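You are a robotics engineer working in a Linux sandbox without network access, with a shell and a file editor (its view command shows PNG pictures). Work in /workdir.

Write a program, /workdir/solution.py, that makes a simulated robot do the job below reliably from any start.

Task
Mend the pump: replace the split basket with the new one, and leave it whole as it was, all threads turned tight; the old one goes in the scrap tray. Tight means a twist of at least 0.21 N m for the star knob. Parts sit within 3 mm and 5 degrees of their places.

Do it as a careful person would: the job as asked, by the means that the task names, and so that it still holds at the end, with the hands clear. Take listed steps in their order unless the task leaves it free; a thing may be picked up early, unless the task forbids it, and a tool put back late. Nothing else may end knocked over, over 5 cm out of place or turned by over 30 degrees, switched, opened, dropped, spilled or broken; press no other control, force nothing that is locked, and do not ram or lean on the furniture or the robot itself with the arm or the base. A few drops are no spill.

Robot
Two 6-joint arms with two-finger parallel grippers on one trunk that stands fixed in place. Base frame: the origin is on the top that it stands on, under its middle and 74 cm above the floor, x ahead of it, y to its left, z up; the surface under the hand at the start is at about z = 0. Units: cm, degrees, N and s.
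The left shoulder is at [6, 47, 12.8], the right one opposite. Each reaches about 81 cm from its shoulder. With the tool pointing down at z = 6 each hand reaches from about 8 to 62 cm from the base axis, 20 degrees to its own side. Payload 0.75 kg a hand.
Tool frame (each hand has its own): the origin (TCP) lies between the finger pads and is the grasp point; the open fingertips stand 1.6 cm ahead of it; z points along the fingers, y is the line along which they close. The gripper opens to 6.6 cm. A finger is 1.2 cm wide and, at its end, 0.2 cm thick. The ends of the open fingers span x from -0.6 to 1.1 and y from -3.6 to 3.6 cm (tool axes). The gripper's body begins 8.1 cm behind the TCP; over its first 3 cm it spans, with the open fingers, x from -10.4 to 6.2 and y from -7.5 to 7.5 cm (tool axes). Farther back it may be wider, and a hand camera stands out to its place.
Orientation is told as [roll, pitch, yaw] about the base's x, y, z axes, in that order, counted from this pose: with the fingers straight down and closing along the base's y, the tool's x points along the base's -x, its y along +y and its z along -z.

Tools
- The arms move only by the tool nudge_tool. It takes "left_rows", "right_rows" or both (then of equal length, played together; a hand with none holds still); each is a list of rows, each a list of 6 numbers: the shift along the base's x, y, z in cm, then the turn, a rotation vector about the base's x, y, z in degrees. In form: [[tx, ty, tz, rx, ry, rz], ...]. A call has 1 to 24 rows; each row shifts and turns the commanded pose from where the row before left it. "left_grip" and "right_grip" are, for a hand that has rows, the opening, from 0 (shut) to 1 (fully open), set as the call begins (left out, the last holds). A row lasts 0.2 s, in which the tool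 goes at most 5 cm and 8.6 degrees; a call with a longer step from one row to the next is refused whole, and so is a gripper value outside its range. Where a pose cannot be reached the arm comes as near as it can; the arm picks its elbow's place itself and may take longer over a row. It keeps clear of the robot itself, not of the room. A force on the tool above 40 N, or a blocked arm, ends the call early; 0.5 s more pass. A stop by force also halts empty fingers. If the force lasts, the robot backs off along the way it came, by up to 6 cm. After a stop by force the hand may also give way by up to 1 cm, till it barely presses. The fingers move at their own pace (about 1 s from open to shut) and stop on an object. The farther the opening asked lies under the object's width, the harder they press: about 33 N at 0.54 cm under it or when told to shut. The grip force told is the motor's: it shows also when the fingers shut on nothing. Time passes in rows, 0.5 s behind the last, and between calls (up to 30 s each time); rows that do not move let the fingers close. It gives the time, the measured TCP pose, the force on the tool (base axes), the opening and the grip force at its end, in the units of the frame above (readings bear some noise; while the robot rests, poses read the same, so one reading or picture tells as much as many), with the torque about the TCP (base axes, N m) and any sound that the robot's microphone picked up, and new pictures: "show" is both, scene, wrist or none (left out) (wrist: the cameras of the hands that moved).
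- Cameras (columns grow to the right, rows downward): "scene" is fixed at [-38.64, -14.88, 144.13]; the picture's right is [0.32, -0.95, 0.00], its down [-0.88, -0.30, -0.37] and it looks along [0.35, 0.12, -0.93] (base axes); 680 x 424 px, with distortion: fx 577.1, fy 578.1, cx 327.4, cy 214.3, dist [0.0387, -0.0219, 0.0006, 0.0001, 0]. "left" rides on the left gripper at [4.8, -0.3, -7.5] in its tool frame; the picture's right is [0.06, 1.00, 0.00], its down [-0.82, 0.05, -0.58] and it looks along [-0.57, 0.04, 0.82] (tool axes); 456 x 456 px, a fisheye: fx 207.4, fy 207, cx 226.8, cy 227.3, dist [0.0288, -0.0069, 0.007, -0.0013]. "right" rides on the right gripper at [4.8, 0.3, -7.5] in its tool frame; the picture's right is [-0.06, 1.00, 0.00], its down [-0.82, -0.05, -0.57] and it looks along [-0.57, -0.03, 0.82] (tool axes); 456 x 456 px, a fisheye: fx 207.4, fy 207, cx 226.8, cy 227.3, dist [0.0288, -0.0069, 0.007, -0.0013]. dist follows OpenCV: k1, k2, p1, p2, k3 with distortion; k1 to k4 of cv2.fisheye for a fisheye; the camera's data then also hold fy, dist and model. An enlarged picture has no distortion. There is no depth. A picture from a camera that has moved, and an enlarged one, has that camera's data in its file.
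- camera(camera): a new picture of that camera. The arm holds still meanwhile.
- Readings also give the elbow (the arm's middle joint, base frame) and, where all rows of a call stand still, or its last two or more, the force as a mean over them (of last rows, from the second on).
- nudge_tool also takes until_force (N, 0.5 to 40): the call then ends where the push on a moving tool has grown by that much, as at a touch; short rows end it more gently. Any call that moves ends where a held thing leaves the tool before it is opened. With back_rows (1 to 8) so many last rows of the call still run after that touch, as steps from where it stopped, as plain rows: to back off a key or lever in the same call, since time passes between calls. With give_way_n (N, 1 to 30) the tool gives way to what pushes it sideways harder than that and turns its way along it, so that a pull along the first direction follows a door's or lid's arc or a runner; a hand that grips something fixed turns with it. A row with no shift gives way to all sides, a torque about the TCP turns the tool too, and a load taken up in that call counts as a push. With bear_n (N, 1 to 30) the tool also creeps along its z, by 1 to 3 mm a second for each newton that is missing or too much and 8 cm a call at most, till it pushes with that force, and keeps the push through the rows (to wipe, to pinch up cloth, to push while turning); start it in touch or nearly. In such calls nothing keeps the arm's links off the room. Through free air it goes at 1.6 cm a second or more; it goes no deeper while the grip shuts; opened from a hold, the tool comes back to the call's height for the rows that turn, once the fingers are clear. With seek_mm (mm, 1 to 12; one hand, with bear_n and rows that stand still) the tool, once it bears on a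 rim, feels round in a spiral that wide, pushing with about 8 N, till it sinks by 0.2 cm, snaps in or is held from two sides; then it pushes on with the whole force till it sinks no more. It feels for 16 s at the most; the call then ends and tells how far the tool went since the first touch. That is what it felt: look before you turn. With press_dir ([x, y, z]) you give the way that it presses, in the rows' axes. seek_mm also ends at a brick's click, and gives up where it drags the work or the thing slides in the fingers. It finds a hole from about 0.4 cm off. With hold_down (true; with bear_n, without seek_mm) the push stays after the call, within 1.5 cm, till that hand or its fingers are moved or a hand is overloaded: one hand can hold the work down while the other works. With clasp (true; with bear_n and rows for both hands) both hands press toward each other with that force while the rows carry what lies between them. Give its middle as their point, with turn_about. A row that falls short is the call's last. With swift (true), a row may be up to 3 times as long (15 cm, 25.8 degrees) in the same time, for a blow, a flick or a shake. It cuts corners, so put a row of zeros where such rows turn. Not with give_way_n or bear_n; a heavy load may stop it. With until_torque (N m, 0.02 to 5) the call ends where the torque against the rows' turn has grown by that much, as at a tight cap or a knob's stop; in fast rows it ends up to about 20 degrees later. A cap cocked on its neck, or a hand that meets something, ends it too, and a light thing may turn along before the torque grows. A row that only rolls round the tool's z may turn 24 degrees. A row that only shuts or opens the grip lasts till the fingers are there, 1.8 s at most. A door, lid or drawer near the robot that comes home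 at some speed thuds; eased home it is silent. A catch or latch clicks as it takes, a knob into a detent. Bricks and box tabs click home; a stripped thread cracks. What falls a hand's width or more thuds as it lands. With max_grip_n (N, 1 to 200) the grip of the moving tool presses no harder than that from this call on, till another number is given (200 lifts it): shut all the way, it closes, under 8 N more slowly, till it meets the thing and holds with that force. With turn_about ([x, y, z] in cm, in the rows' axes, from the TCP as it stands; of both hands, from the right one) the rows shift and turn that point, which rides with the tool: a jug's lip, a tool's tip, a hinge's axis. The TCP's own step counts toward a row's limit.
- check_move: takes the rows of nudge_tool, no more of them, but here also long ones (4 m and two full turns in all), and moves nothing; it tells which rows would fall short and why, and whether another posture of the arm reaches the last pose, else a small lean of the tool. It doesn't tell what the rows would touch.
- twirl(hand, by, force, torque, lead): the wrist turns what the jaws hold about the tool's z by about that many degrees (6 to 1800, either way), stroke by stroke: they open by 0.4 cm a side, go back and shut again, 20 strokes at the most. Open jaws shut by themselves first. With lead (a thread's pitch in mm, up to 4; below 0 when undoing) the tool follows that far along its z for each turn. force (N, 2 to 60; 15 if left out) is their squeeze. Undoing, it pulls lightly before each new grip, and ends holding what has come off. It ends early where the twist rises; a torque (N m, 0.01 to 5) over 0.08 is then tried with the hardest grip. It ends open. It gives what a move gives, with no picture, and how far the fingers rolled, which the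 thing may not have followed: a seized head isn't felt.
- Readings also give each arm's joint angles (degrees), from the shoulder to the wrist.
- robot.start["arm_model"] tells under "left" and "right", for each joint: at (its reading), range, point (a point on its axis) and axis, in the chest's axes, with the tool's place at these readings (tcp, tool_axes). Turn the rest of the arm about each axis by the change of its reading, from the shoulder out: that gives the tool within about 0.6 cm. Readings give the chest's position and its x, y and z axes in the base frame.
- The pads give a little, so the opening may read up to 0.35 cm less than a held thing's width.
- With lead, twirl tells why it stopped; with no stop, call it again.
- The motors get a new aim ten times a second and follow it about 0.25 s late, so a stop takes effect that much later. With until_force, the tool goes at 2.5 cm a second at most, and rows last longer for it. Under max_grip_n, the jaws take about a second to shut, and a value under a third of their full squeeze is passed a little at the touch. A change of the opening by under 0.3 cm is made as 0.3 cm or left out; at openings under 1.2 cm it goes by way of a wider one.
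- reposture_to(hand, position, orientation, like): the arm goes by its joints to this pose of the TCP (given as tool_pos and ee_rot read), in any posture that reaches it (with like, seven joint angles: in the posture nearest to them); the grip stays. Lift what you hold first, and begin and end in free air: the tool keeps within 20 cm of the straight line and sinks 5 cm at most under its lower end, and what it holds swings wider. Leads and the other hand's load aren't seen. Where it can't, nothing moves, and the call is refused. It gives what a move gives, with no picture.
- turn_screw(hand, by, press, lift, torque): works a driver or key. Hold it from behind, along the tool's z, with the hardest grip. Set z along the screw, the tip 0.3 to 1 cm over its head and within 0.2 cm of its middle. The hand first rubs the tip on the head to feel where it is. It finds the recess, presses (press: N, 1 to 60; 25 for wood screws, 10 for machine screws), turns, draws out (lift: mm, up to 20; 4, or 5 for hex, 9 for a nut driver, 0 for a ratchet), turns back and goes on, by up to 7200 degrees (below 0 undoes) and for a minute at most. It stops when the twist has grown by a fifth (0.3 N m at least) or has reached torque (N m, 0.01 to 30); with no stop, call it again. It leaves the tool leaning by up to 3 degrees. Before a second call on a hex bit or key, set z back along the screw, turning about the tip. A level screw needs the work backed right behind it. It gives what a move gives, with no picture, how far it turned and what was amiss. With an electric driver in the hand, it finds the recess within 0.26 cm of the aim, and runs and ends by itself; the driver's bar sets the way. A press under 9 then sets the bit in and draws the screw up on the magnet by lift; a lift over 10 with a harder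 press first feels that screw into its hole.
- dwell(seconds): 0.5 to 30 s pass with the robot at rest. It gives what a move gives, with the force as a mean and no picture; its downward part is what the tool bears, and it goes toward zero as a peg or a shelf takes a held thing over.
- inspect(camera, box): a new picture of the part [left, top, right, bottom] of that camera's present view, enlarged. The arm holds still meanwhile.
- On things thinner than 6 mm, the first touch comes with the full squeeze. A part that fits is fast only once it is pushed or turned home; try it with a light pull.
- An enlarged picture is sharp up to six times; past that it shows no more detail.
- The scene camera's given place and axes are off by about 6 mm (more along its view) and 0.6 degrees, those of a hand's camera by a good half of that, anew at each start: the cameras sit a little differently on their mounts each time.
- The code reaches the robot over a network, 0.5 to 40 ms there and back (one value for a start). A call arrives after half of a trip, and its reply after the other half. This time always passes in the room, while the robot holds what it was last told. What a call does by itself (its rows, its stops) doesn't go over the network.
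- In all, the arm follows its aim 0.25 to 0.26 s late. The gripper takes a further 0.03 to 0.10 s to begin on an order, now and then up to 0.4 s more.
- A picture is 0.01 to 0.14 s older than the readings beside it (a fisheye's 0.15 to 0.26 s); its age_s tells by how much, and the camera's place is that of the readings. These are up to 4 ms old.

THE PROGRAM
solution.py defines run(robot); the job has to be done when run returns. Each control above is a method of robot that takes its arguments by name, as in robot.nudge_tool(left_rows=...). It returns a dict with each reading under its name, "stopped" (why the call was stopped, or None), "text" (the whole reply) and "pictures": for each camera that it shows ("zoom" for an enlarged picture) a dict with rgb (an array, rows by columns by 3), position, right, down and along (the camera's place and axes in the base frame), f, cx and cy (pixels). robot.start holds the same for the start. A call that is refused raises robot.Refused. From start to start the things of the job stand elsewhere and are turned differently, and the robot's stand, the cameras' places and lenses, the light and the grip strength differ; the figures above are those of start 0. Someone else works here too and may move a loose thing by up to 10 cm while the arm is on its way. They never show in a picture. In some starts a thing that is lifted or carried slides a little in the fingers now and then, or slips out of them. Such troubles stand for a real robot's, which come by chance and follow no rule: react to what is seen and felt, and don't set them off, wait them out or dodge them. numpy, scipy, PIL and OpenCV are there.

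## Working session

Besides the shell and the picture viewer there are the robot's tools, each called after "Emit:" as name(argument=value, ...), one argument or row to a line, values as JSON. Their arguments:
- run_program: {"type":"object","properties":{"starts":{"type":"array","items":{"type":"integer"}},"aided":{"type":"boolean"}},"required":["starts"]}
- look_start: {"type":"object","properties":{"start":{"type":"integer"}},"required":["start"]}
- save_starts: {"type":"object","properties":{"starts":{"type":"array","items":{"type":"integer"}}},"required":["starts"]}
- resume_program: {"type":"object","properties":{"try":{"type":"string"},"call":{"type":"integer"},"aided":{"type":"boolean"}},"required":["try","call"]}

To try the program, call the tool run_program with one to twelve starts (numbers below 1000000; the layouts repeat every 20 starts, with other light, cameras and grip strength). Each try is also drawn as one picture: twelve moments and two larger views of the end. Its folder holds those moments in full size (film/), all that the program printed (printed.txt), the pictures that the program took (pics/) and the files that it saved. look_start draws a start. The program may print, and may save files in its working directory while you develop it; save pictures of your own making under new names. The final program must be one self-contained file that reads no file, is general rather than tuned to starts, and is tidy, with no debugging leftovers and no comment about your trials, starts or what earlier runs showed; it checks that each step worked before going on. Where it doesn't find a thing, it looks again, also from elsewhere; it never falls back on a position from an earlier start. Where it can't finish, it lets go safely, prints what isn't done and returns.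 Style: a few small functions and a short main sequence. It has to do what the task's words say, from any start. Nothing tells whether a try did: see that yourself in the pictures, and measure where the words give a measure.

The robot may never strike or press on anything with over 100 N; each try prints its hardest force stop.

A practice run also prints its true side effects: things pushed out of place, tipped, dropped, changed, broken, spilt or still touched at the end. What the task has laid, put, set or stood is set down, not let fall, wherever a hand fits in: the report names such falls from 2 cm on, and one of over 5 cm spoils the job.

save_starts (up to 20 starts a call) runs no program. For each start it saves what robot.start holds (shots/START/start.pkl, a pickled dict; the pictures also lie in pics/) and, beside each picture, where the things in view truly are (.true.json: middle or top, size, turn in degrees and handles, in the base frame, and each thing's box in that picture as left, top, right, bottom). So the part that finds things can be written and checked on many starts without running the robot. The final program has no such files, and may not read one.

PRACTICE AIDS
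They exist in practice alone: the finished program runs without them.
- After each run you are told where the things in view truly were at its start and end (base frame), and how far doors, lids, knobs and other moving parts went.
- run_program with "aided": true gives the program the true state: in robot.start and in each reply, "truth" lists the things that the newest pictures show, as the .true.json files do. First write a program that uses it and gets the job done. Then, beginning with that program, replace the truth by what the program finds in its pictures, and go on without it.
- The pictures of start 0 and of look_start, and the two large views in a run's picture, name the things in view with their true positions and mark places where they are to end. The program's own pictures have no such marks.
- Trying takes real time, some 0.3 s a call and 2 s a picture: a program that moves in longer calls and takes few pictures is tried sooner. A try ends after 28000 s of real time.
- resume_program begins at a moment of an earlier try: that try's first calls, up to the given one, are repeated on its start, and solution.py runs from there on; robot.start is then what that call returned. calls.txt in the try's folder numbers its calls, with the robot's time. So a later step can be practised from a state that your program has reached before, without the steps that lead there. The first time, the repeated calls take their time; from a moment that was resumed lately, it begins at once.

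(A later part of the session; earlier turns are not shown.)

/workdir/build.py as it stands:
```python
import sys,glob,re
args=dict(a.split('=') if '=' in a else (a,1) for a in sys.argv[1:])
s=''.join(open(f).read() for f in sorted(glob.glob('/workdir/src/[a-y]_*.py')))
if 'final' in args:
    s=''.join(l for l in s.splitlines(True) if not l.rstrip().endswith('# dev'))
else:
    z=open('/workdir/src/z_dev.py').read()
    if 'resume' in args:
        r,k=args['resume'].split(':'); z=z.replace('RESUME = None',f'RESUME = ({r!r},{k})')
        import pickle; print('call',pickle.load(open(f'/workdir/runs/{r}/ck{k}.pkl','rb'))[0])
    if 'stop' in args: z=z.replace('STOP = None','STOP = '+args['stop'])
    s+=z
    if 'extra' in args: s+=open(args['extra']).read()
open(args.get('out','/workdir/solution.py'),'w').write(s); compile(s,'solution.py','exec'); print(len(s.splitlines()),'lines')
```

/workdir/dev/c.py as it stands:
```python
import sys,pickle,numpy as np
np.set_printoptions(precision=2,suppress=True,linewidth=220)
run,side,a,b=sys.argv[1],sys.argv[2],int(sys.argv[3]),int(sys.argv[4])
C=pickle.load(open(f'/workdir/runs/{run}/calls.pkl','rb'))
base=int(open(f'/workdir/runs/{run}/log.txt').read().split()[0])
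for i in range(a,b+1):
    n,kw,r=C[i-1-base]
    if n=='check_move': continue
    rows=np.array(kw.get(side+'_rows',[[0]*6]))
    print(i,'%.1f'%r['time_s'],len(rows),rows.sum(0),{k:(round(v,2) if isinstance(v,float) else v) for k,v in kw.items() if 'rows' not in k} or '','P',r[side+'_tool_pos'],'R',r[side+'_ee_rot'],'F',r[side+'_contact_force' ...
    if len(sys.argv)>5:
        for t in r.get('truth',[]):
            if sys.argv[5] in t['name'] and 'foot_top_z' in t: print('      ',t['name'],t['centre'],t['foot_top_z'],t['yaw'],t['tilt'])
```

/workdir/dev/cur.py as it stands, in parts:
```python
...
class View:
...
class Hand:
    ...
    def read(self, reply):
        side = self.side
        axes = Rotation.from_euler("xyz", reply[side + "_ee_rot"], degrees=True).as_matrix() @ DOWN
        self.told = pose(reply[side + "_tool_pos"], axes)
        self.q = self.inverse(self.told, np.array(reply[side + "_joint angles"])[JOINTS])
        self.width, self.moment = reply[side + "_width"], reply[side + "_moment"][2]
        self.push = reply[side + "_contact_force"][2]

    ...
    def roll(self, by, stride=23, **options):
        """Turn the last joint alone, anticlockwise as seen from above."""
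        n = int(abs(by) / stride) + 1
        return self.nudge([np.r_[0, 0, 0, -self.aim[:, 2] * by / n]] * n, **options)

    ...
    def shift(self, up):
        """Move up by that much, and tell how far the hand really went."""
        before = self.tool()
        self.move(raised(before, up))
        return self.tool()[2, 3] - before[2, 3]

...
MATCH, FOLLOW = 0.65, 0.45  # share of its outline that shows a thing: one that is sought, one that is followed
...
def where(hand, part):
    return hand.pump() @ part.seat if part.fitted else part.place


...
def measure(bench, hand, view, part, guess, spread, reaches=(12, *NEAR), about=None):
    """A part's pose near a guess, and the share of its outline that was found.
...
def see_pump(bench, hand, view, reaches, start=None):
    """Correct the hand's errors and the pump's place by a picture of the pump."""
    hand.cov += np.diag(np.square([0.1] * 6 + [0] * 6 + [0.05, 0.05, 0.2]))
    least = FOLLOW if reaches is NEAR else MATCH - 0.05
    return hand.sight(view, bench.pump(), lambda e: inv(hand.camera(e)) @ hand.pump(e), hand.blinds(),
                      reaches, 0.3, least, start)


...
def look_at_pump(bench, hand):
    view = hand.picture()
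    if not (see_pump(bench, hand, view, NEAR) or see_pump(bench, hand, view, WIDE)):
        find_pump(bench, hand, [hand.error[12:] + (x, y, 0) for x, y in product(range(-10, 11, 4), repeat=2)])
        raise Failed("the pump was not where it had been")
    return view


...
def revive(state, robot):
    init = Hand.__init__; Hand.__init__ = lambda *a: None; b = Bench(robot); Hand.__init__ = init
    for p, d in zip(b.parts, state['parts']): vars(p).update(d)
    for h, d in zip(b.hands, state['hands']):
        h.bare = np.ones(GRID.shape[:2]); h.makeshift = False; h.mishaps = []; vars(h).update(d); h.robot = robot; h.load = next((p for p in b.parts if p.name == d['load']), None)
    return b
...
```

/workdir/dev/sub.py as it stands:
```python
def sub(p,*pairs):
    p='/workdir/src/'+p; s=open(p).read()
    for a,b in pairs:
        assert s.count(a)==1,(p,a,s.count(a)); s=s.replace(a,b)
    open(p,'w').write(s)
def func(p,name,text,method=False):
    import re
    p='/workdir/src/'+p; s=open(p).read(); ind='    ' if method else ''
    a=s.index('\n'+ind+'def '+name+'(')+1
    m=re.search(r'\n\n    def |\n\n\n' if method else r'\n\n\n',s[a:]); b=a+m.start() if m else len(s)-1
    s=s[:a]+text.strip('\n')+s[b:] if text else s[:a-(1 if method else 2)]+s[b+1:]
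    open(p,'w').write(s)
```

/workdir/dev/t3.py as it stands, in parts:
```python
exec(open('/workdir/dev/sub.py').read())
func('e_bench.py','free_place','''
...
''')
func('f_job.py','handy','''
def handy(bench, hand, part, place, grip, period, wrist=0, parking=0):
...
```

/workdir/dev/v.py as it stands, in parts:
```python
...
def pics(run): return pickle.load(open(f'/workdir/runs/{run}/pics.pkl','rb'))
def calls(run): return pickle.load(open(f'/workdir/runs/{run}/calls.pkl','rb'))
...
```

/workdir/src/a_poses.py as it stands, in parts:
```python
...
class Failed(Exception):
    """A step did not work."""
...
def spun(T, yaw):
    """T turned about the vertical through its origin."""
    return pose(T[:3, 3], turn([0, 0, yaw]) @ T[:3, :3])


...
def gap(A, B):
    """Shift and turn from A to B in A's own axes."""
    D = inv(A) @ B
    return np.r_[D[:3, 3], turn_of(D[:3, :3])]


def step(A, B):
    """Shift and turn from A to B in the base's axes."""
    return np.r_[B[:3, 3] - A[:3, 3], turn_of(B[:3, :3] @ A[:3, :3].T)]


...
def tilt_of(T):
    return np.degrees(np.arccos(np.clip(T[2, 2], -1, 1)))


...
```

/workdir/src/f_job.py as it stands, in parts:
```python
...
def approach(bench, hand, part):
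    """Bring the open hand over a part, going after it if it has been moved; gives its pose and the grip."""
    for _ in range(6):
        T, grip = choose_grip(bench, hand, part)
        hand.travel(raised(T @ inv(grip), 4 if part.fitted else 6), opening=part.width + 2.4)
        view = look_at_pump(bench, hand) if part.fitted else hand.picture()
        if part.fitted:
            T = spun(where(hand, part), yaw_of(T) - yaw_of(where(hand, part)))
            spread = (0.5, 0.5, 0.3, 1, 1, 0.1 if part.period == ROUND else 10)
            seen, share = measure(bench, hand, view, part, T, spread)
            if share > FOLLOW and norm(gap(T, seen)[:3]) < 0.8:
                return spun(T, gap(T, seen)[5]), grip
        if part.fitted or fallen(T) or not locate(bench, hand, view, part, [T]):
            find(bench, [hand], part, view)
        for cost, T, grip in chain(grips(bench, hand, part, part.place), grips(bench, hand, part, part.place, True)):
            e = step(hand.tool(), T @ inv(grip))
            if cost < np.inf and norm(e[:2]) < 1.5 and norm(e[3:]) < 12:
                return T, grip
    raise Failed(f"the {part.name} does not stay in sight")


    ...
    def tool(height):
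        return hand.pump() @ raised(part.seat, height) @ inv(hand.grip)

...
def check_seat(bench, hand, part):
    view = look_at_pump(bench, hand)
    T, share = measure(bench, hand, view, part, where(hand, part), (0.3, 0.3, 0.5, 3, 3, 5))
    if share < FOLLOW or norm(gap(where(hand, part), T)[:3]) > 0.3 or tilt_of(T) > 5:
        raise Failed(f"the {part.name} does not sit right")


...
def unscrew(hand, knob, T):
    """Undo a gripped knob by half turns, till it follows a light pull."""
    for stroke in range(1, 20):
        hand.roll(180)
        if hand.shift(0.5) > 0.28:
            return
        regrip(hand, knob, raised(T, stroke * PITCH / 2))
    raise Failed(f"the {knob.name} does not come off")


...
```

```bash
cd /workdir && python3 dev/c.py 045_start172 left 290 316 | cut -c1-260; grep -n "Trouble\|shift" runs/045_start172/log.txt | head -40; cat src/z_dev.py
```

```text
290 374.3 1 [ 0.29  0.25  1.3  -0.94  0.06  0.61]  P [26.38, 3.04, 18.46] R [2.2, -1.5, 53.0] F [-0.4, 0.8, -5.1] M [-0.05, -0.12, 0.02] w 4.61 
291 376.4 8 [   0.      0.      0.      0.59   -0.89 -180.  ] {'until_torque': 0.6} P [26.5, 2.96, 18.75] R [-1.6, 1.0, -126.0] F [-0.2, -3.6, -1.4] M [0.12, -0.05, 0.07] w 4.61 
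292 377.1 1 [-0.41 -0.02 -1.35  0.6  -0.03 -1.4 ]  P [26.48, 2.94, 17.63] R [-1.8, 0.9, -127.2] F [6.3, -12.6, 3.5] M [0.13, 0.04, 0.11] w 4.61 
293 378.3 1 [0. 0. 0. 0. 0. 0.] {'left_grip': 0.0} P [26.45, 2.97, 17.48] R [-1.9, 1.0, -127.3] F [6.4, -12.4, 3.0] M [0.06, 0.09, 0.09] w 2.81 
294 380.4 8 [  0.     0.     0.    -0.67  -0.97 180.  ]  P [26.36, 2.88, 17.54] R [1.3, -1.1, 51.5] F [1.0, 0.3, -0.3] M [-0.13, 0.02, -0.14] w 2.81 
295 381.1 1 [ 0.11 -0.24 -0.02  0.41  0.19  0.01]  P [26.36, 2.86, 17.56] R [1.8, -1.4, 52.1] F [-5.4, 10.9, -5.3] M [-0.55, -0.25, -0.11] w 2.81 
296 382.9 1 [0. 0. 0. 0. 0. 0.] {'left_grip': 0.7} P [26.38, 2.83, 17.55] R [1.7, -1.4, 52.1] F [1.8, -4.1, 0.9] M [0.07, 0.01, 0.05] w 4.61 
297 383.6 1 [ 0.35  0.26  1.39 -0.78 -0.04  0.61]  P [26.41, 3.05, 18.52] R [2.2, -1.6, 52.3] F [-1.5, 2.0, -4.1] M [-0.08, -0.03, 0.01] w 4.61 
298 385.9 8 [   0.      0.      0.      0.21   -0.18 -180.  ] {'until_torque': 0.6} P [26.61, 2.9, 18.82] R [-1.7, 0.9, -127.2] F [3.1, -8.4, 2.4] M [0.09, -0.05, 0.12] w 4.61 
299 386.6 1 [-0.52  0.03 -1.37  0.61 -0.15 -0.95]  P [26.55, 3.14, 17.48] R [-2.0, 1.5, -127.6] F [7.1, -13.3, 3.1] M [0.04, 0.08, 0.12] w 4.61 
300 387.4 1 [-0.05 -0.44  0.61 -1.22 -0.28 -0.13]  P [26.39, 2.89, 17.69] R [-1.6, 1.2, -127.9] F [-0.3, 1.5, -5.2] M [-0.07, -0.07, -0.01] w 4.61 
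301 388.5 1 [0. 0. 0. 0. 0. 0.] {'left_grip': 0.0} P [26.37, 2.86, 17.71] R [-1.6, 1.1, -127.9] F [0.7, -1.6, -0.1] M [0.14, 0.01, 0.11] w 2.81 
302 390.6 8 [  0.     0.     0.    -1.57   2.12 179.98]  P [26.44, 2.9, 18.01] R [1.4, -1.3, 51.4] F [2.5, -2.7, 0.3] M [0.22, 0.05, -0.07] w 2.81 
303 391.3 1 [ 0.03 -0.06 -0.34  0.98  0.45  0.01]  P [26.4, 2.94, 18.25] R [1.5, -1.4, 51.7] F [-4.2, 9.7, -4.1] M [-0.09, -0.06, -0.11] w 2.81 
304 393.1 1 [0. 0. 0. 0. 0. 0.] {'left_grip': 0.7} P [26.4, 2.92, 18.25] R [1.5, -1.3, 51.7] F [-0.2, -2.2, 1.5] M [0.09, 0.0, 0.05] w 4.61 
305 393.8 1 [ 0.31  0.1   0.33 -0.09  0.18  0.49]  P [26.4, 2.89, 18.81] R [1.3, -1.3, 51.9] F [-5.7, 12.3, -4.7] M [-0.05, -0.05, -0.05] w 4.61 
306 396.2 8 [   0.      0.      0.     -0.4     0.68 -180.  ] {'until_torque': 0.6} P [26.3, 2.73, 18.74] R [-1.5, 0.7, -127.8] F [-2.1, 5.3, -2.1] M [0.02, -0.05, 0.09] w 4.61 
307 396.9 1 [ 0.08  0.44 -0.41 -0.01 -0.52 -0.34]  P [26.35, 2.86, 17.79] R [-1.7, 1.2, -127.9] F [5.8, -13.5, 2.6] M [0.04, 0.1, 0.07] w 4.61 
308 398.1 1 [0. 0. 0. 0. 0. 0.] {'left_grip': 0.0} P [26.39, 2.87, 17.67] R [-1.7, 1.2, -127.9] F [5.7, -14.4, 4.3] M [0.19, 0.08, 0.14] w 2.81 
309 400.3 8 [  0.     0.     0.    -1.23  -0.64 179.99]  P [24.33, 2.48, 17.74] R [2.4, 1.2, 9.5] F [0.1, -0.7, 0.8] M [0.11, -0.01, 0.07] w 0.0 STOP
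310 401.7 1 [0. 0. 0. 0. 0. 0.] {'left_grip': 0.76} P [24.34, 2.47, 17.74] R [2.3, 1.2, 9.3] F [1.2, -2.8, 0.0] M [0.09, 0.03, 0.02] w 5.02 
311 402.8 3 [-0.09 -0.22  6.58 -0.01 -1.07  0.09]  P [24.4, 2.39, 24.41] R [1.9, 0.4, 9.3] F [-5.3, 15.8, -6.5] M [-0.11, 0.04, -0.12] w 5.02 
313 407.9 23 [   2.28    0.93    0.17   -1.43    3.92 -130.03] {'left_grip': 0.79} P [26.11, 2.91, 24.76] R [-3.8, 1.7, -120.8] F [-5.6, 10.7, -6.0] M [0.05, 0.06, 0.08] w 5.02 
314 408.9 2 [-0.12  0.08 -3.07 -2.01 -2.03 -0.52] {'left_grip': 0.79} P [26.47, 2.87, 20.88] R [-1.7, 1.3, -121.2] F [7.1, -14.3, 4.3] M [0.03, 0.12, 0.0] w 5.02 
315 409.6 1 [0. 0. 0. 0. 0. 0.] {'show': 'wrist'} P [26.52, 2.92, 20.89] R [-1.5, 1.3, -121.2] F [7.2, -14.6, 5.4] M [0.07, 0.12, -0.02] w 5.02 
316 411.2 2 [-0.   -0.01  3.16  0.4   0.2   0.04] {'left_grip': 1.0} P [26.42, 3.15, 24.77] R [-1.3, 1.2, -121.1] F [-5.7, 13.1, -7.8] M [-0.06, -0.05, -0.07] w 6.61 
43:  81 101.9       shift -> -0.01 
49:  89 112.0       shift -> -0.00 
55:  96 121.4       shift -> 0.01 
61: 103 130.8       shift -> -0.00 
67: 110 140.1       shift -> -0.00 
73: 118 150.3       shift -> 0.00 
79: 125 159.6       shift -> -0.00 
85: 133 169.6       shift -> -0.00 
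91: 140 178.8       shift -> 0.01 
97: 147 188.3       shift -> 0.01 
103: 154 197.6       shift -> 0.01 
109: 161 207.0       shift -> 0.01 
115: 169 217.0       shift -> 0.28 
121: 176 226.4       shift -> 0.52 
122: 177 227.1     shift -> 2.75 
131: 189 243.0     shift -> 0.06 
136: 191 245.4     shift -> 4.58 
155: 214 275.0       shift -> 0.00 
161: 221 284.4       shift -> 0.01 
167: 229 294.4       shift -> 0.00 
173: 236 303.9       shift -> 0.01 
179: 244 313.9       shift -> 0.01 
185: 251 323.3       shift -> 0.01 
191: 259 333.2       shift -> -0.00 
197: 266 342.7       shift -> 0.01 
203: 273 352.1       shift -> 0.01 
209: 281 362.4       shift -> 0.01 
215: 288 371.8       shift -> 0.01 
221: 295 381.1       shift -> 0.01 
227: 303 391.3       shift -> 0.24 
257: 333 447.4       shift -> 0.28 
258: 334 448.3     shift -> 3.56 
267: 346 467.3     shift -> -0.00 
271: 348 469.4     shift -> 4.61 
288: 367 496.0     shift -> 2.71 
297: 379 509.2     shift -> -0.00 
301: 381 511.1     shift -> 4.57 
322: 405 548.8     shift -> 7.55 
334: 420 562.7       shift -> 0.01 
338: 422 564.8       shift -> 4.32 


# ================================================================ DEV TAIL
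import pickle, traceback, time, os
np.set_printoptions(precision=2, suppress=True, linewidth=200)
INFO = {}; CALLS = []; PICS = []; TEXT = []; D = dict(depth=0, base=0, t=0, truth=None, bench=None, seen={})
def say(*a):
    TEXT.append('%4d %5.1f ' % (D['base'] + len(CALLS), D['t']) + '  ' * D['depth'] + ' '.join(map(str, a)))
class Spy:
    def __init__(s, robot): s._r = robot; s.start = robot.start; s.Refused = robot.Refused; D['truth'] = robot.start.get('truth')
    def __getattr__(s, n):
        f = getattr(s._r, n)
        def g(**kw):
            r = f(**kw); CALLS.append((n, kw, {k: v for k, v in r.items() if k != 'pictures'}))
            D['truth'] = r.get('truth') or D['truth']; D['t'] = r.get('time_s', D['t'])
            if r.get('stopped'): say('!! stopped', r['stopped'])
            if n == 'check_move' and 'every row is in reach' not in r: say('check:', r['text'][:170])
            odd = [l for l in r['text'].split('\n') if any(w in l.lower() for w in ('sound', 'heard', 'short', 'thud', 'click', 'crack'))]
            if odd and n != 'check_move': say('!!', ' | '.join(odd)[:200])
            return r
        return g
_vi = View.__init__
def _view_init(self, picture):
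    _vi(self, picture); self.log = dict(pic=picture, fits=[], call=D['base'] + len(CALLS), truth=D['truth'], n=len(PICS)); PICS.append(self.log)
View.__init__ = _view_init
_pic = Hand.picture
def _picture(self):
    v = _pic(self); v.log.update(state=snapshot(D['bench']), side=self.side); return v
Hand.picture = _picture
_fit = fit
def fit(view, solids, guess, spread, others, reaches, spacing, start=None):
    INFO.clear(); T, cov, share = _fit(view, solids, guess, spread, others, reaches, spacing, start)
    view.log['fits'].append(dict(INFO, share=share, T=T, guess=guess, n=len(solids))); INFO['share'] = share; INFO['pic'] = view.log['n']
    return T, cov, share
def snapshot(b):
    return dict(hands=[{k: (v.name if k == 'load' and v else v.copy() if hasattr(v, 'copy') and k != 'bare' else v) for k, v in vars(h).items() if k != 'robot'} for h in b.hands],
                parts=[{k: getattr(p, k) for k in ('seat', 'fitted', 'place')} for p in b.parts])
def revive(state, robot):
    init = Hand.__init__; Hand.__init__ = lambda *a: None; b = Bench(robot); Hand.__init__ = init
    for p, d in zip(b.parts, state['parts']): vars(p).update(d)
    for h, d in zip(b.hands, state['hands']):
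        h.bare = np.ones(GRID.shape[:2]); h.makeshift = False; h.mishaps = []; vars(h).update(d); h.robot = robot; h.load = next((p for p in b.parts if p.name == d['load']), None)
    return b
def short(x):
    if isinstance(x, Hand): return x.side
    if isinstance(x, Part): return x.name
    if isinstance(x, np.ndarray) and x.shape == (4, 4): return '(%.2f %.2f %.2f y%.0f t%.1f)' % (*x[:3, 3], yaw_of(x), min(tilt_of(x), 180 - tilt_of(x)))
    if isinstance(x, (float, np.floating)): return '%.2f' % x
    if isinstance(x, tuple): return ' '.join(short(y) for y in x)
    return str(x) if isinstance(x, (int, bool, np.bool_)) else ''
def true_state():
    out = []
    for t in D['truth'] or []:
        if t['name'] in ('star knob', 'strainer lid', 'new basket', 'split basket', 'scrap tray', 'pool pump'):
            out.append((t['name'], t['centre'], t['foot_top_z'][0], t['yaw'], t['tilt']))
    new = [o for o in out if repr(o) not in D['seen']]; D['seen'] = {repr(o) for o in out} | {k for k in D['seen'] if not any(o[0] in k for o in out)}
    if new: say('   TRUE', '; '.join('%s %s foot %s yaw %s tilt %s' % o for o in new))
def traced(name, owner=None, nest=True):
    f = getattr(owner, name) if owner else globals()[name]
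    def g(*a, **k):
        head = name + ' ' + ' '.join(filter(None, map(short, a)))
        if nest: say(head); D['depth'] += 1
        try: r = f(*a, **k)
        except Exception as e:
            say('FAILED', name, e); raise
        finally: D['depth'] -= nest
        hand = next((x for x in a if isinstance(x, Hand)), None)
        if not nest and not (name == 'measure' and D.get('quiet')): say(name if name != 'measure' else head.split(' (')[0], '->', short(r), EXTRA.get(name, lambda *a: '')(hand, a, r))
        if name in ('let_go', 'take', 'stand', 'install', 'find', 'close_on', 'see_load', 'sink', 'approach'): true_state()
        return r
    setattr(owner, name, g) if owner else globals().__setitem__(name, g)
_locate = locate
def locate(bench, hand, view, part, candidates, *a):
    D['quiet'] = True; n = len(view.log['fits']); r = _locate(bench, hand, view, part, candidates, *a); D['quiet'] = False
    S = sorted([f['share'] for f in view.log['fits'][n:]])[::-1]
    say('locate', part.name, 'pic%d' % view.log['n'], len(S), np.array(S[:4]), r and '%s tilt %.0f' % (short(part.place), tilt_of(part.place))); return r
EXTRA = dict(see_pump=lambda h, a, r: 'q%.2f pic%d tool %s' % (INFO['share'], INFO['pic'], short(inv(h.pump()) @ h.tool())),
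             measure=lambda h, a, r: 'pic%d d %s' % (INFO['pic'], gap(a[4], r[0])),
             see_load=lambda h, a, r: 'off %s' % gap(np.eye(4), h.grip @ inv(proper_grip(h, h.load))), easiest=lambda h, a, r: 'tool %s q %s' % (short(r[0] @ inv(r[1])), h.joints(r[0] @ inv(r[1])).round()),
             close_on=lambda h, a, r: 'w %.2f %s' % (h.width, short(inv(h.pump()) @ h.tool())),
             roll=lambda h, a, r: 'by %.0f q6 %.0f M %.2f' % (a[1], h.q[5], h.moment),
             sink=lambda h, a, r: 'e %s F %s' % (step(a[1], h.tool()), CALLS[-1][2][h.side + '_contact_force']),
             settle=lambda h, a, r: 'e %s' % step(a[1], h.tool()),
             sight=lambda h, a, r: 'q%.2f err %s' % (INFO['share'], h.error))
for n in ('calibrate', 'find_pump', 'find', 'free_place', 'take', 'approach', 'stand', 'scrap', 'install', 'lower_into_seat', 'check_seat', 'unscrew', 'screw_on', 'transfer'): traced(n)
EXTRA['see_leaflet'] = lambda h, a, r: short(a[0].leaflet.place)
for n in ('see_leaflet', 'let_go', 'measure', 'see_pump', 'see_load', 'easiest', 'close_on'): traced(n, nest=False)
for n in ('sink', 'roll', 'settle', 'shift'): traced(n, Hand, nest=False)
RESUME = None  #RESUME
STOP = None  #STOP
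_steps, _run, _Bench = steps, run, Bench
def steps(bench):
    D['bench'] = bench
    for k, (name, action) in enumerate(_steps(bench)):
        def act(k=k, name=name, action=action):
            pickle.dump((D['base'] + len(CALLS), snapshot(bench)), open(f'ck{k}.pkl', 'wb')); say('=== STEP', k, name); action()
            if k == 0: say('fingers', ['%.2f' % f['share'] for p in PICS for f in p['fits'] if f['n'] == 5]); say('errors', *[h.error for h in bench.hands])
        if (not RESUME or k >= RESUME[1]) and (STOP is None or k <= STOP): yield name, act
def run(robot):
    global Bench
    robot = Spy(robot); t0 = time.process_time()
    if RESUME:
        D['base'], state = pickle.load(open(f'/workdir/runs/{RESUME[0]}/ck{RESUME[1]}.pkl', 'rb')); b = revive(state, robot); Bench = lambda r: b
    try: _run(robot)
    except Exception: traceback.print_exc(); TEXT.append(traceback.format_exc())
    finally:
        print('t %.0f cpu %.0f calls %d pics %d' % (D['t'], time.process_time() - t0, len(CALLS), len(PICS)))
        open('log.txt', 'w').write('\n'.join(TEXT) + '\n'); pickle.dump(CALLS, open('calls.pkl', 'wb')); pickle.dump(PICS, open('pics.pkl', 'wb'))
```

```bash
cd /workdir && cat > dev/lift.py <<'EOF'
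import pickle,glob,sys,numpy as np,re
on=[];off=[]
for d in sorted(sum((glob.glob(f'runs/{r}_start*') for r in sys.argv[1:]),[])):
    try: C=pickle.load(open(d+'/calls.pkl','rb'))
    except Exception as e: continue
    seq=[]
    for i,(n,kw,r) in enumerate(C):
        if n!='nudge_tool': continue
        for side in('left','right'):
            rows=kw.get(side+'_rows')
            if rows and len(rows)==8 and 'until_torque' not in kw and sum(x[5] for x in rows)>170 and abs(np.array(rows)[:,:3]).max()==0 and not r['stopped']:
                z0=C[i-1][2][side+'_tool_pos'][2]; z1=r[side+'_tool_pos'][2]; z2=C[i+1][2][side+'_tool_pos'][2]
                nxt=C[i+2][1]; last=side+'_grip' not in nxt
                (off if last else on).append((z1-z0,z2-z1,z2-z0,d[5:],i))
on.sort(key=lambda x:-x[2]); off.sort(key=lambda x:x[2])
print(len(on),len(off))
for x in on[:25]: print('on  %.2f %.2f %.2f %s %d'%x)
for x in off[:25]: print('off %.2f %.2f %.2f %s %d'%x)
print(np.percentile([x[2] for x in on],[0,5,50,95,99]))
EOF
python3 dev/lift.py 039 044 045
```

```text
903 73
on  0.50 0.04 0.54 045_start164 285
on  0.30 0.24 0.54 045_start172 301
on  0.25 0.12 0.37 039_start117 297
on  0.32 0.01 0.33 045_start168 183
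on  0.05 0.27 0.32 044_start162 279
on  0.03 0.28 0.31 045_start172 167
on  0.02 0.26 0.28 039_start125 295
on  0.01 0.27 0.28 045_start166 304
on  0.01 0.26 0.27 045_start168 175
on  0.00 0.26 0.26 039_start115 176
on  0.02 0.24 0.26 044_start163 170
on  0.00 0.25 0.25 039_start125 288
on  0.04 0.21 0.25 045_start166 166
on  0.01 0.23 0.24 045_start169 161
on  0.01 0.23 0.24 044_start158 168
on  0.00 0.23 0.23 039_start112 168
on  0.14 0.09 0.23 039_start117 304
on  0.00 0.23 0.23 039_start118 175
on  0.01 0.22 0.23 045_start169 168
on  0.02 0.20 0.22 044_start156 166
on  0.02 0.20 0.22 045_start165 298
on  0.01 0.21 0.22 045_start167 163
on  0.02 0.19 0.21 039_start118 168
on  0.01 0.18 0.19 044_start156 299
on  0.17 0.01 0.18 045_start164 229
off -0.01 0.30 0.29 045_start173 296
off -0.01 0.30 0.29 039_start113 158
off 0.01 0.30 0.31 044_start159 161
off -0.01 0.32 0.31 044_start163 178
off 0.02 0.29 0.31 045_start167 177
off -0.01 0.33 0.32 039_start117 173
off 0.05 0.28 0.33 045_start172 331
off 0.03 0.31 0.34 039_start116 162
off 0.01 0.33 0.34 044_start155 182
off 0.01 0.33 0.34 045_start169 175
off 0.01 0.33 0.34 045_start169 296
off 0.02 0.33 0.35 044_start152 167
off 0.02 0.33 0.35 045_start174 160
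off 0.03 0.33 0.36 044_start162 161
off 0.00 0.36 0.36 045_start168 320
off 0.00 0.36 0.36 045_start175 169
off 0.02 0.35 0.37 044_start157 294
off 0.00 0.37 0.37 045_start166 173
off 0.01 0.37 0.38 039_start119 153
off 0.02 0.36 0.38 039_start125 302
off 0.01 0.37 0.38 044_start161 300
off 0.03 0.35 0.38 045_start165 305
off 0.08 0.30 0.38 045_start164 300
off 0.07 0.32 0.39 039_start112 176
off 0.01 0.38 0.39 039_start123 165
[-0.01  0.02  0.05  0.09  0.26]
```

```bash
cd /workdir && cp -r src src_bak_045 && cat > /tmp/ed.py <<'EOF'
exec(open('/workdir/dev/sub.py').read())
sub('f_job.py',
('''    """Undo a gripped knob by half turns, till it follows a light pull."""
    for stroke in range(1, 20):
        hand.roll(180)
        if hand.shift(0.5) > 0.28:
            return
''','''    """Undo a gripped knob by half turns, till it follows two light pulls."""
    for stroke in range(1, 20):
        gripped = hand.tool()
        hand.roll(180)
        hand.shift(0.5)
        if step(gripped, hand.tool())[2] > 0.15 and hand.shift(0.6) > 0.25:
            return
'''),
('''    view = look_at_pump(bench, hand)
    T, share = measure(bench, hand, view, part, where(hand, part), (0.3, 0.3, 0.5, 3, 3, 5))
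    if share < FOLLOW or norm(gap(where(hand, part), T)[:3]) > 0.3 or tilt_of(T) > 5:
        raise Failed(f"the {part.name} does not sit right")
''','''    view, seat = look_at_pump(bench, hand), where(hand, part)
    yaws = (0, 20, -20) if part in bench.knobs else (0,)  # a knob need not have kept step with the fingers
    fits = [measure(bench, hand, view, part, spun(seat, yaw), (0.3, 0.3, 0.5, 3, 3, 5)) for yaw in yaws]
    T, share = max(fits, key=lambda f: f[1])
    if share < FOLLOW or norm(gap(seat, T)[:3]) > 0.3 or tilt_of(T) > 5:
        raise Failed(f"the {part.name} does not sit right")
    if part in bench.knobs:
        part.seat = spun(part.seat, gap(seat, T)[5])
'''))
EOF
python3 /tmp/ed.py && python3 build.py out=/tmp/devsol.py && grep -n -A6 "check_seat" runs/045_start164/log.txt | cut -c1-200 | tail -40; cat src/a_poses.py | sed -n 1,98p
```

```text
1296 lines
341: 417 489.0     check_seat left new basket
342- 418 489.8       see_pump -> True q0.97 pic43 tool (-0.05 0.12 19.28 y-60 t1.5)
343- 418 489.8       measure left new basket -> (25.37 3.74 6.79 y-62 t0.6) 0.92 pic43 d [-0.09 -0.    0.09  0.08 -0.63 -0.96]
344- 418 489.8 === STEP 6 fit the lid
345- 418 489.8 transfer left lid
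346- 418 489.8   take left lid
347- 418 489.8     approach left lid
--
375: 444 517.2     check_seat left lid
376- 445 517.9       see_pump -> True q0.92 pic48 tool (-0.08 -0.00 22.42 y0 t1.0)
377- 445 517.9       measure left lid -> (25.42 3.65 11.81 y-1 t0.2) 0.98 pic48 d [-0.01 -0.    0.01  0.09 -0.15  0.11]
378- 445 517.9 === STEP 7 fit the left star knob
379- 445 517.9 transfer left left star knob
380- 445 517.9   take left left star knob
381- 445 517.9     approach left left star knob
--
480: 565 680.3     check_seat left left star knob
481- 566 681.1       see_pump -> True q0.91 pic53 tool (0.03 6.71 21.80 y41 t0.2)
482- 566 681.1       measure left left star knob -> (25.53 10.54 13.13 y-19 t0.5) 0.94 pic53 d [-0.01  0.09 -0.17  0.32  0.39 -0.55]
483- 566 681.1      TRUE star knob [26.0, 10.8, 15.1] foot 13.3 yaw 12.0 tilt 0
484- 566 681.1 === STEP 8 fit the right star knob
485- 566 681.1 transfer right right star knob
486- 569 685.8   take right right star knob
--
609: 711 859.1     check_seat right right star knob
610- 712 859.8       see_pump -> True q0.74 pic60 tool (0.00 -6.78 21.87 y82 t0.7)
611- 712 859.8       measure right right star knob -> (25.83 -3.35 13.49 y147 t0.8) 0.37 pic60 d [ 0.09  0.14  0.19 -0.79  0.22  4.7 ]
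612: 712 859.8       FAILED check_seat the right star knob does not sit right
613- 712 859.8     FAILED install the right star knob does not sit right
614- 714 861.8   take right right star knob
615- 714 861.8     approach right right star knob
616- 715 861.8       easiest -> (25.99 -3.29 13.30 y-37 t0.0) (0.00 0.00 3.80 y-0 t0.0) tool (25.99 -3.29 17.10 y-37 t0.0) q [ 65.  25.  66.   3.  88. 101.]
617- 718 867.8       see_pump -> True q0.68 pic61 tool (0.16 -6.71 20.30 y-37 t0.9)
618- 718 867.8       measure right right star knob -> (26.01 -3.37 13.17 y-17 t0.1) 0.86 pic61 d [ 0.09 -0.04 -0.13 -0.11  0.04 20.3 ]
--
789: 919 1116.7     check_seat right right star knob
790- 920 1117.5       see_pump -> True q0.82 pic65 tool (0.01 -6.84 22.01 y104 t1.3)
791- 920 1117.5       measure right right star knob -> (25.99 -3.32 13.38 y166 t0.6) 0.85 pic65 d [-0.02  0.01  0.08 -0.58  0.18  0.64]
792- 920 1117.5      TRUE star knob [26.0, -2.8, 15.1] foot 13.3 yaw 136.0 tilt 0
"""Replace the strainer basket of a pool pump.

Each hand first calibrates itself on the pump by matching a model's outlines in its camera.
Knobs and lid are then taken off and parked, the baskets are swapped, and the pump is closed again.
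Units are cm, degrees, N and N m; poses are 4 x 4 matrices.
"""
from contextlib import suppress
from dataclasses import dataclass
from itertools import chain, islice, permutations, product

import cv2
import numpy as np
from numpy.linalg import inv, norm
from scipy.spatial import ConvexHull
from scipy.spatial.transform import Rotation


class Failed(Exception):
    """A step did not work."""


# ---------------------------------------------------------------- poses

DOWN = np.diag([-1.0, 1.0, -1.0])  # tool axes with the fingers straight down
STILL = [0.0] * 6


def turn(vector):
    return Rotation.from_rotvec(vector, degrees=True).as_matrix()


def turn_of(matrix):
    return Rotation.from_matrix(matrix).as_rotvec(degrees=True)


def pose(place=(0, 0, 0), axes=np.eye(3)):
    T = np.eye(4)
    T[:3, :3], T[:3, 3] = axes, place
    return T


def level(x, y, z=0.0, yaw=0.0):
    return pose((x, y, z), turn([0, 0, yaw]))


def spun(T, yaw):
    """T turned about the vertical through its origin."""
    return pose(T[:3, 3], turn([0, 0, yaw]) @ T[:3, :3])


def pointing(place, yaw=0.0, lean=0.0):
    """A tool pose with the fingers down; with lean above zero the camera's side is the upper one."""
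    return level(*place, yaw) @ pose(axes=turn([0, lean, 0]) @ DOWN)


def raised(T, height):
    return level(0, 0, height) @ T


def twist(six):
    return pose(six[:3], turn(six[3:]))


def gap(A, B):
    """Shift and turn from A to B in A's own axes."""
    D = inv(A) @ B
    return np.r_[D[:3, 3], turn_of(D[:3, :3])]


def step(A, B):
    """Shift and turn from A to B in the base's axes."""
    return np.r_[B[:3, 3] - A[:3, 3], turn_of(B[:3, :3] @ A[:3, :3].T)]


def apply(T, points):
    return np.asarray(points) @ T[:3, :3].T + T[:3, 3]


def wrap(angle, period=360):
    return (angle + period / 2) % period - period / 2


def yaw_of(T):
    return np.degrees(np.arctan2(-T[0, 1], T[1, 1]))


def tilt_of(T):
    return np.degrees(np.arccos(np.clip(T[2, 2], -1, 1)))


def fallen(T):
    return tilt_of(T) > 45


def slopes(f, n, h=1e-3):
    """Jacobian at zero of a function of n numbers."""
    f0 = f(np.zeros(n))
    return np.array([(f(e) - f0) / h for e in np.eye(n) * h]).T
```

```bash
cd /workdir && cat > /tmp/ed.py <<'EOF'
exec(open('/workdir/dev/sub.py').read())
sub('f_job.py',
('''    if part in bench.knobs:
        part.seat = spun(part.seat, gap(seat, T)[5])
''',''))
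EOF
python3 /tmp/ed.py && python3 build.py out=/tmp/devsol.py && cat > /tmp/t.py <<'EOF'
import sys,pickle
sys.path.insert(0,'/tmp')
import devsol as S
P=pickle.load(open('/workdir/runs/045_start164/pics.pkl','rb'))
for n,ki,hi in((60,1,1),(53,0,0),(65,1,1)):
    L=P[n]; b=S.revive(L['state'],None); S.D['bench']=b; h=b.hands[hi]
    v=S.View(L['pic'])
    S.look_at_pump=lambda bench,hand:(S.see_pump(bench,hand,v,S.NEAR),v)[1]
    S.TEXT.clear()
    try: S.check_seat(b,h,b.knobs[ki]); print('ok')
    except S.Failed as e: print(e)
    print('\n'.join(S.TEXT))
EOF
python3 /tmp/t.py
```

```text
1294 lines
ok
   0   0.0 check_seat right right star knob
   0   0.0   see_pump -> True q0.74 pic0 tool (0.00 -6.78 21.87 y82 t0.7)
   0   0.0   measure right right star knob -> (25.83 -3.35 13.49 y147 t0.8) 0.37 pic0 d [ 0.09  0.14  0.19 -0.79  0.22  4.7 ]
   0   0.0   measure right right star knob -> (25.93 -3.34 13.45 y164 t0.5) 0.90 pic0 d [ 0.04  0.06  0.15 -0.5   0.17  1.61]
   0   0.0   measure right right star knob -> (25.89 -3.34 13.42 y108 t0.6) 0.88 pic0 d [  0.01   0.11   0.12   0.3   -0.46 -15.11]
ok
   0   0.0 check_seat left left star knob
   0   0.0   see_pump -> True q0.91 pic1 tool (0.03 6.71 21.80 y41 t0.2)
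   0   0.0   measure left left star knob -> (25.53 10.54 13.13 y-19 t0.5) 0.94 pic1 d [-0.01  0.09 -0.17  0.32  0.39 -0.55]
   0   0.0   measure left left star knob -> (25.52 10.44 13.40 y-1 t0.3) 0.38 pic1 d [ 0.01 -0.02  0.1   0.15 -0.27 -2.58]
   0   0.0   measure left left star knob -> (25.44 10.43 13.42 y-34 t0.3) 0.39 pic1 d [-0.03 -0.07  0.12  0.27 -0.07  4.28]
ok
   0   0.0 check_seat right right star knob
   0   0.0   see_pump -> True q0.82 pic2 tool (0.01 -6.84 22.01 y104 t1.3)
   0   0.0   measure right right star knob -> (25.99 -3.32 13.38 y166 t0.6) 0.85 pic2 d [-0.02  0.01  0.08 -0.58  0.18  0.64]
   0   0.0   measure right right star knob -> (25.99 -3.41 13.42 y179 t0.4) 0.38 pic2 d [-0.01  0.1   0.12 -0.4  -0.05 -6.17]
   0   0.0   measure right right star knob -> (25.95 -3.30 13.33 y153 t0.1) 0.47 pic2 d [ 0.02  0.01  0.03  0.04 -0.11  8.04]
```

```bash
cd /workdir && python3 build.py
```

```text
1294 lines
```

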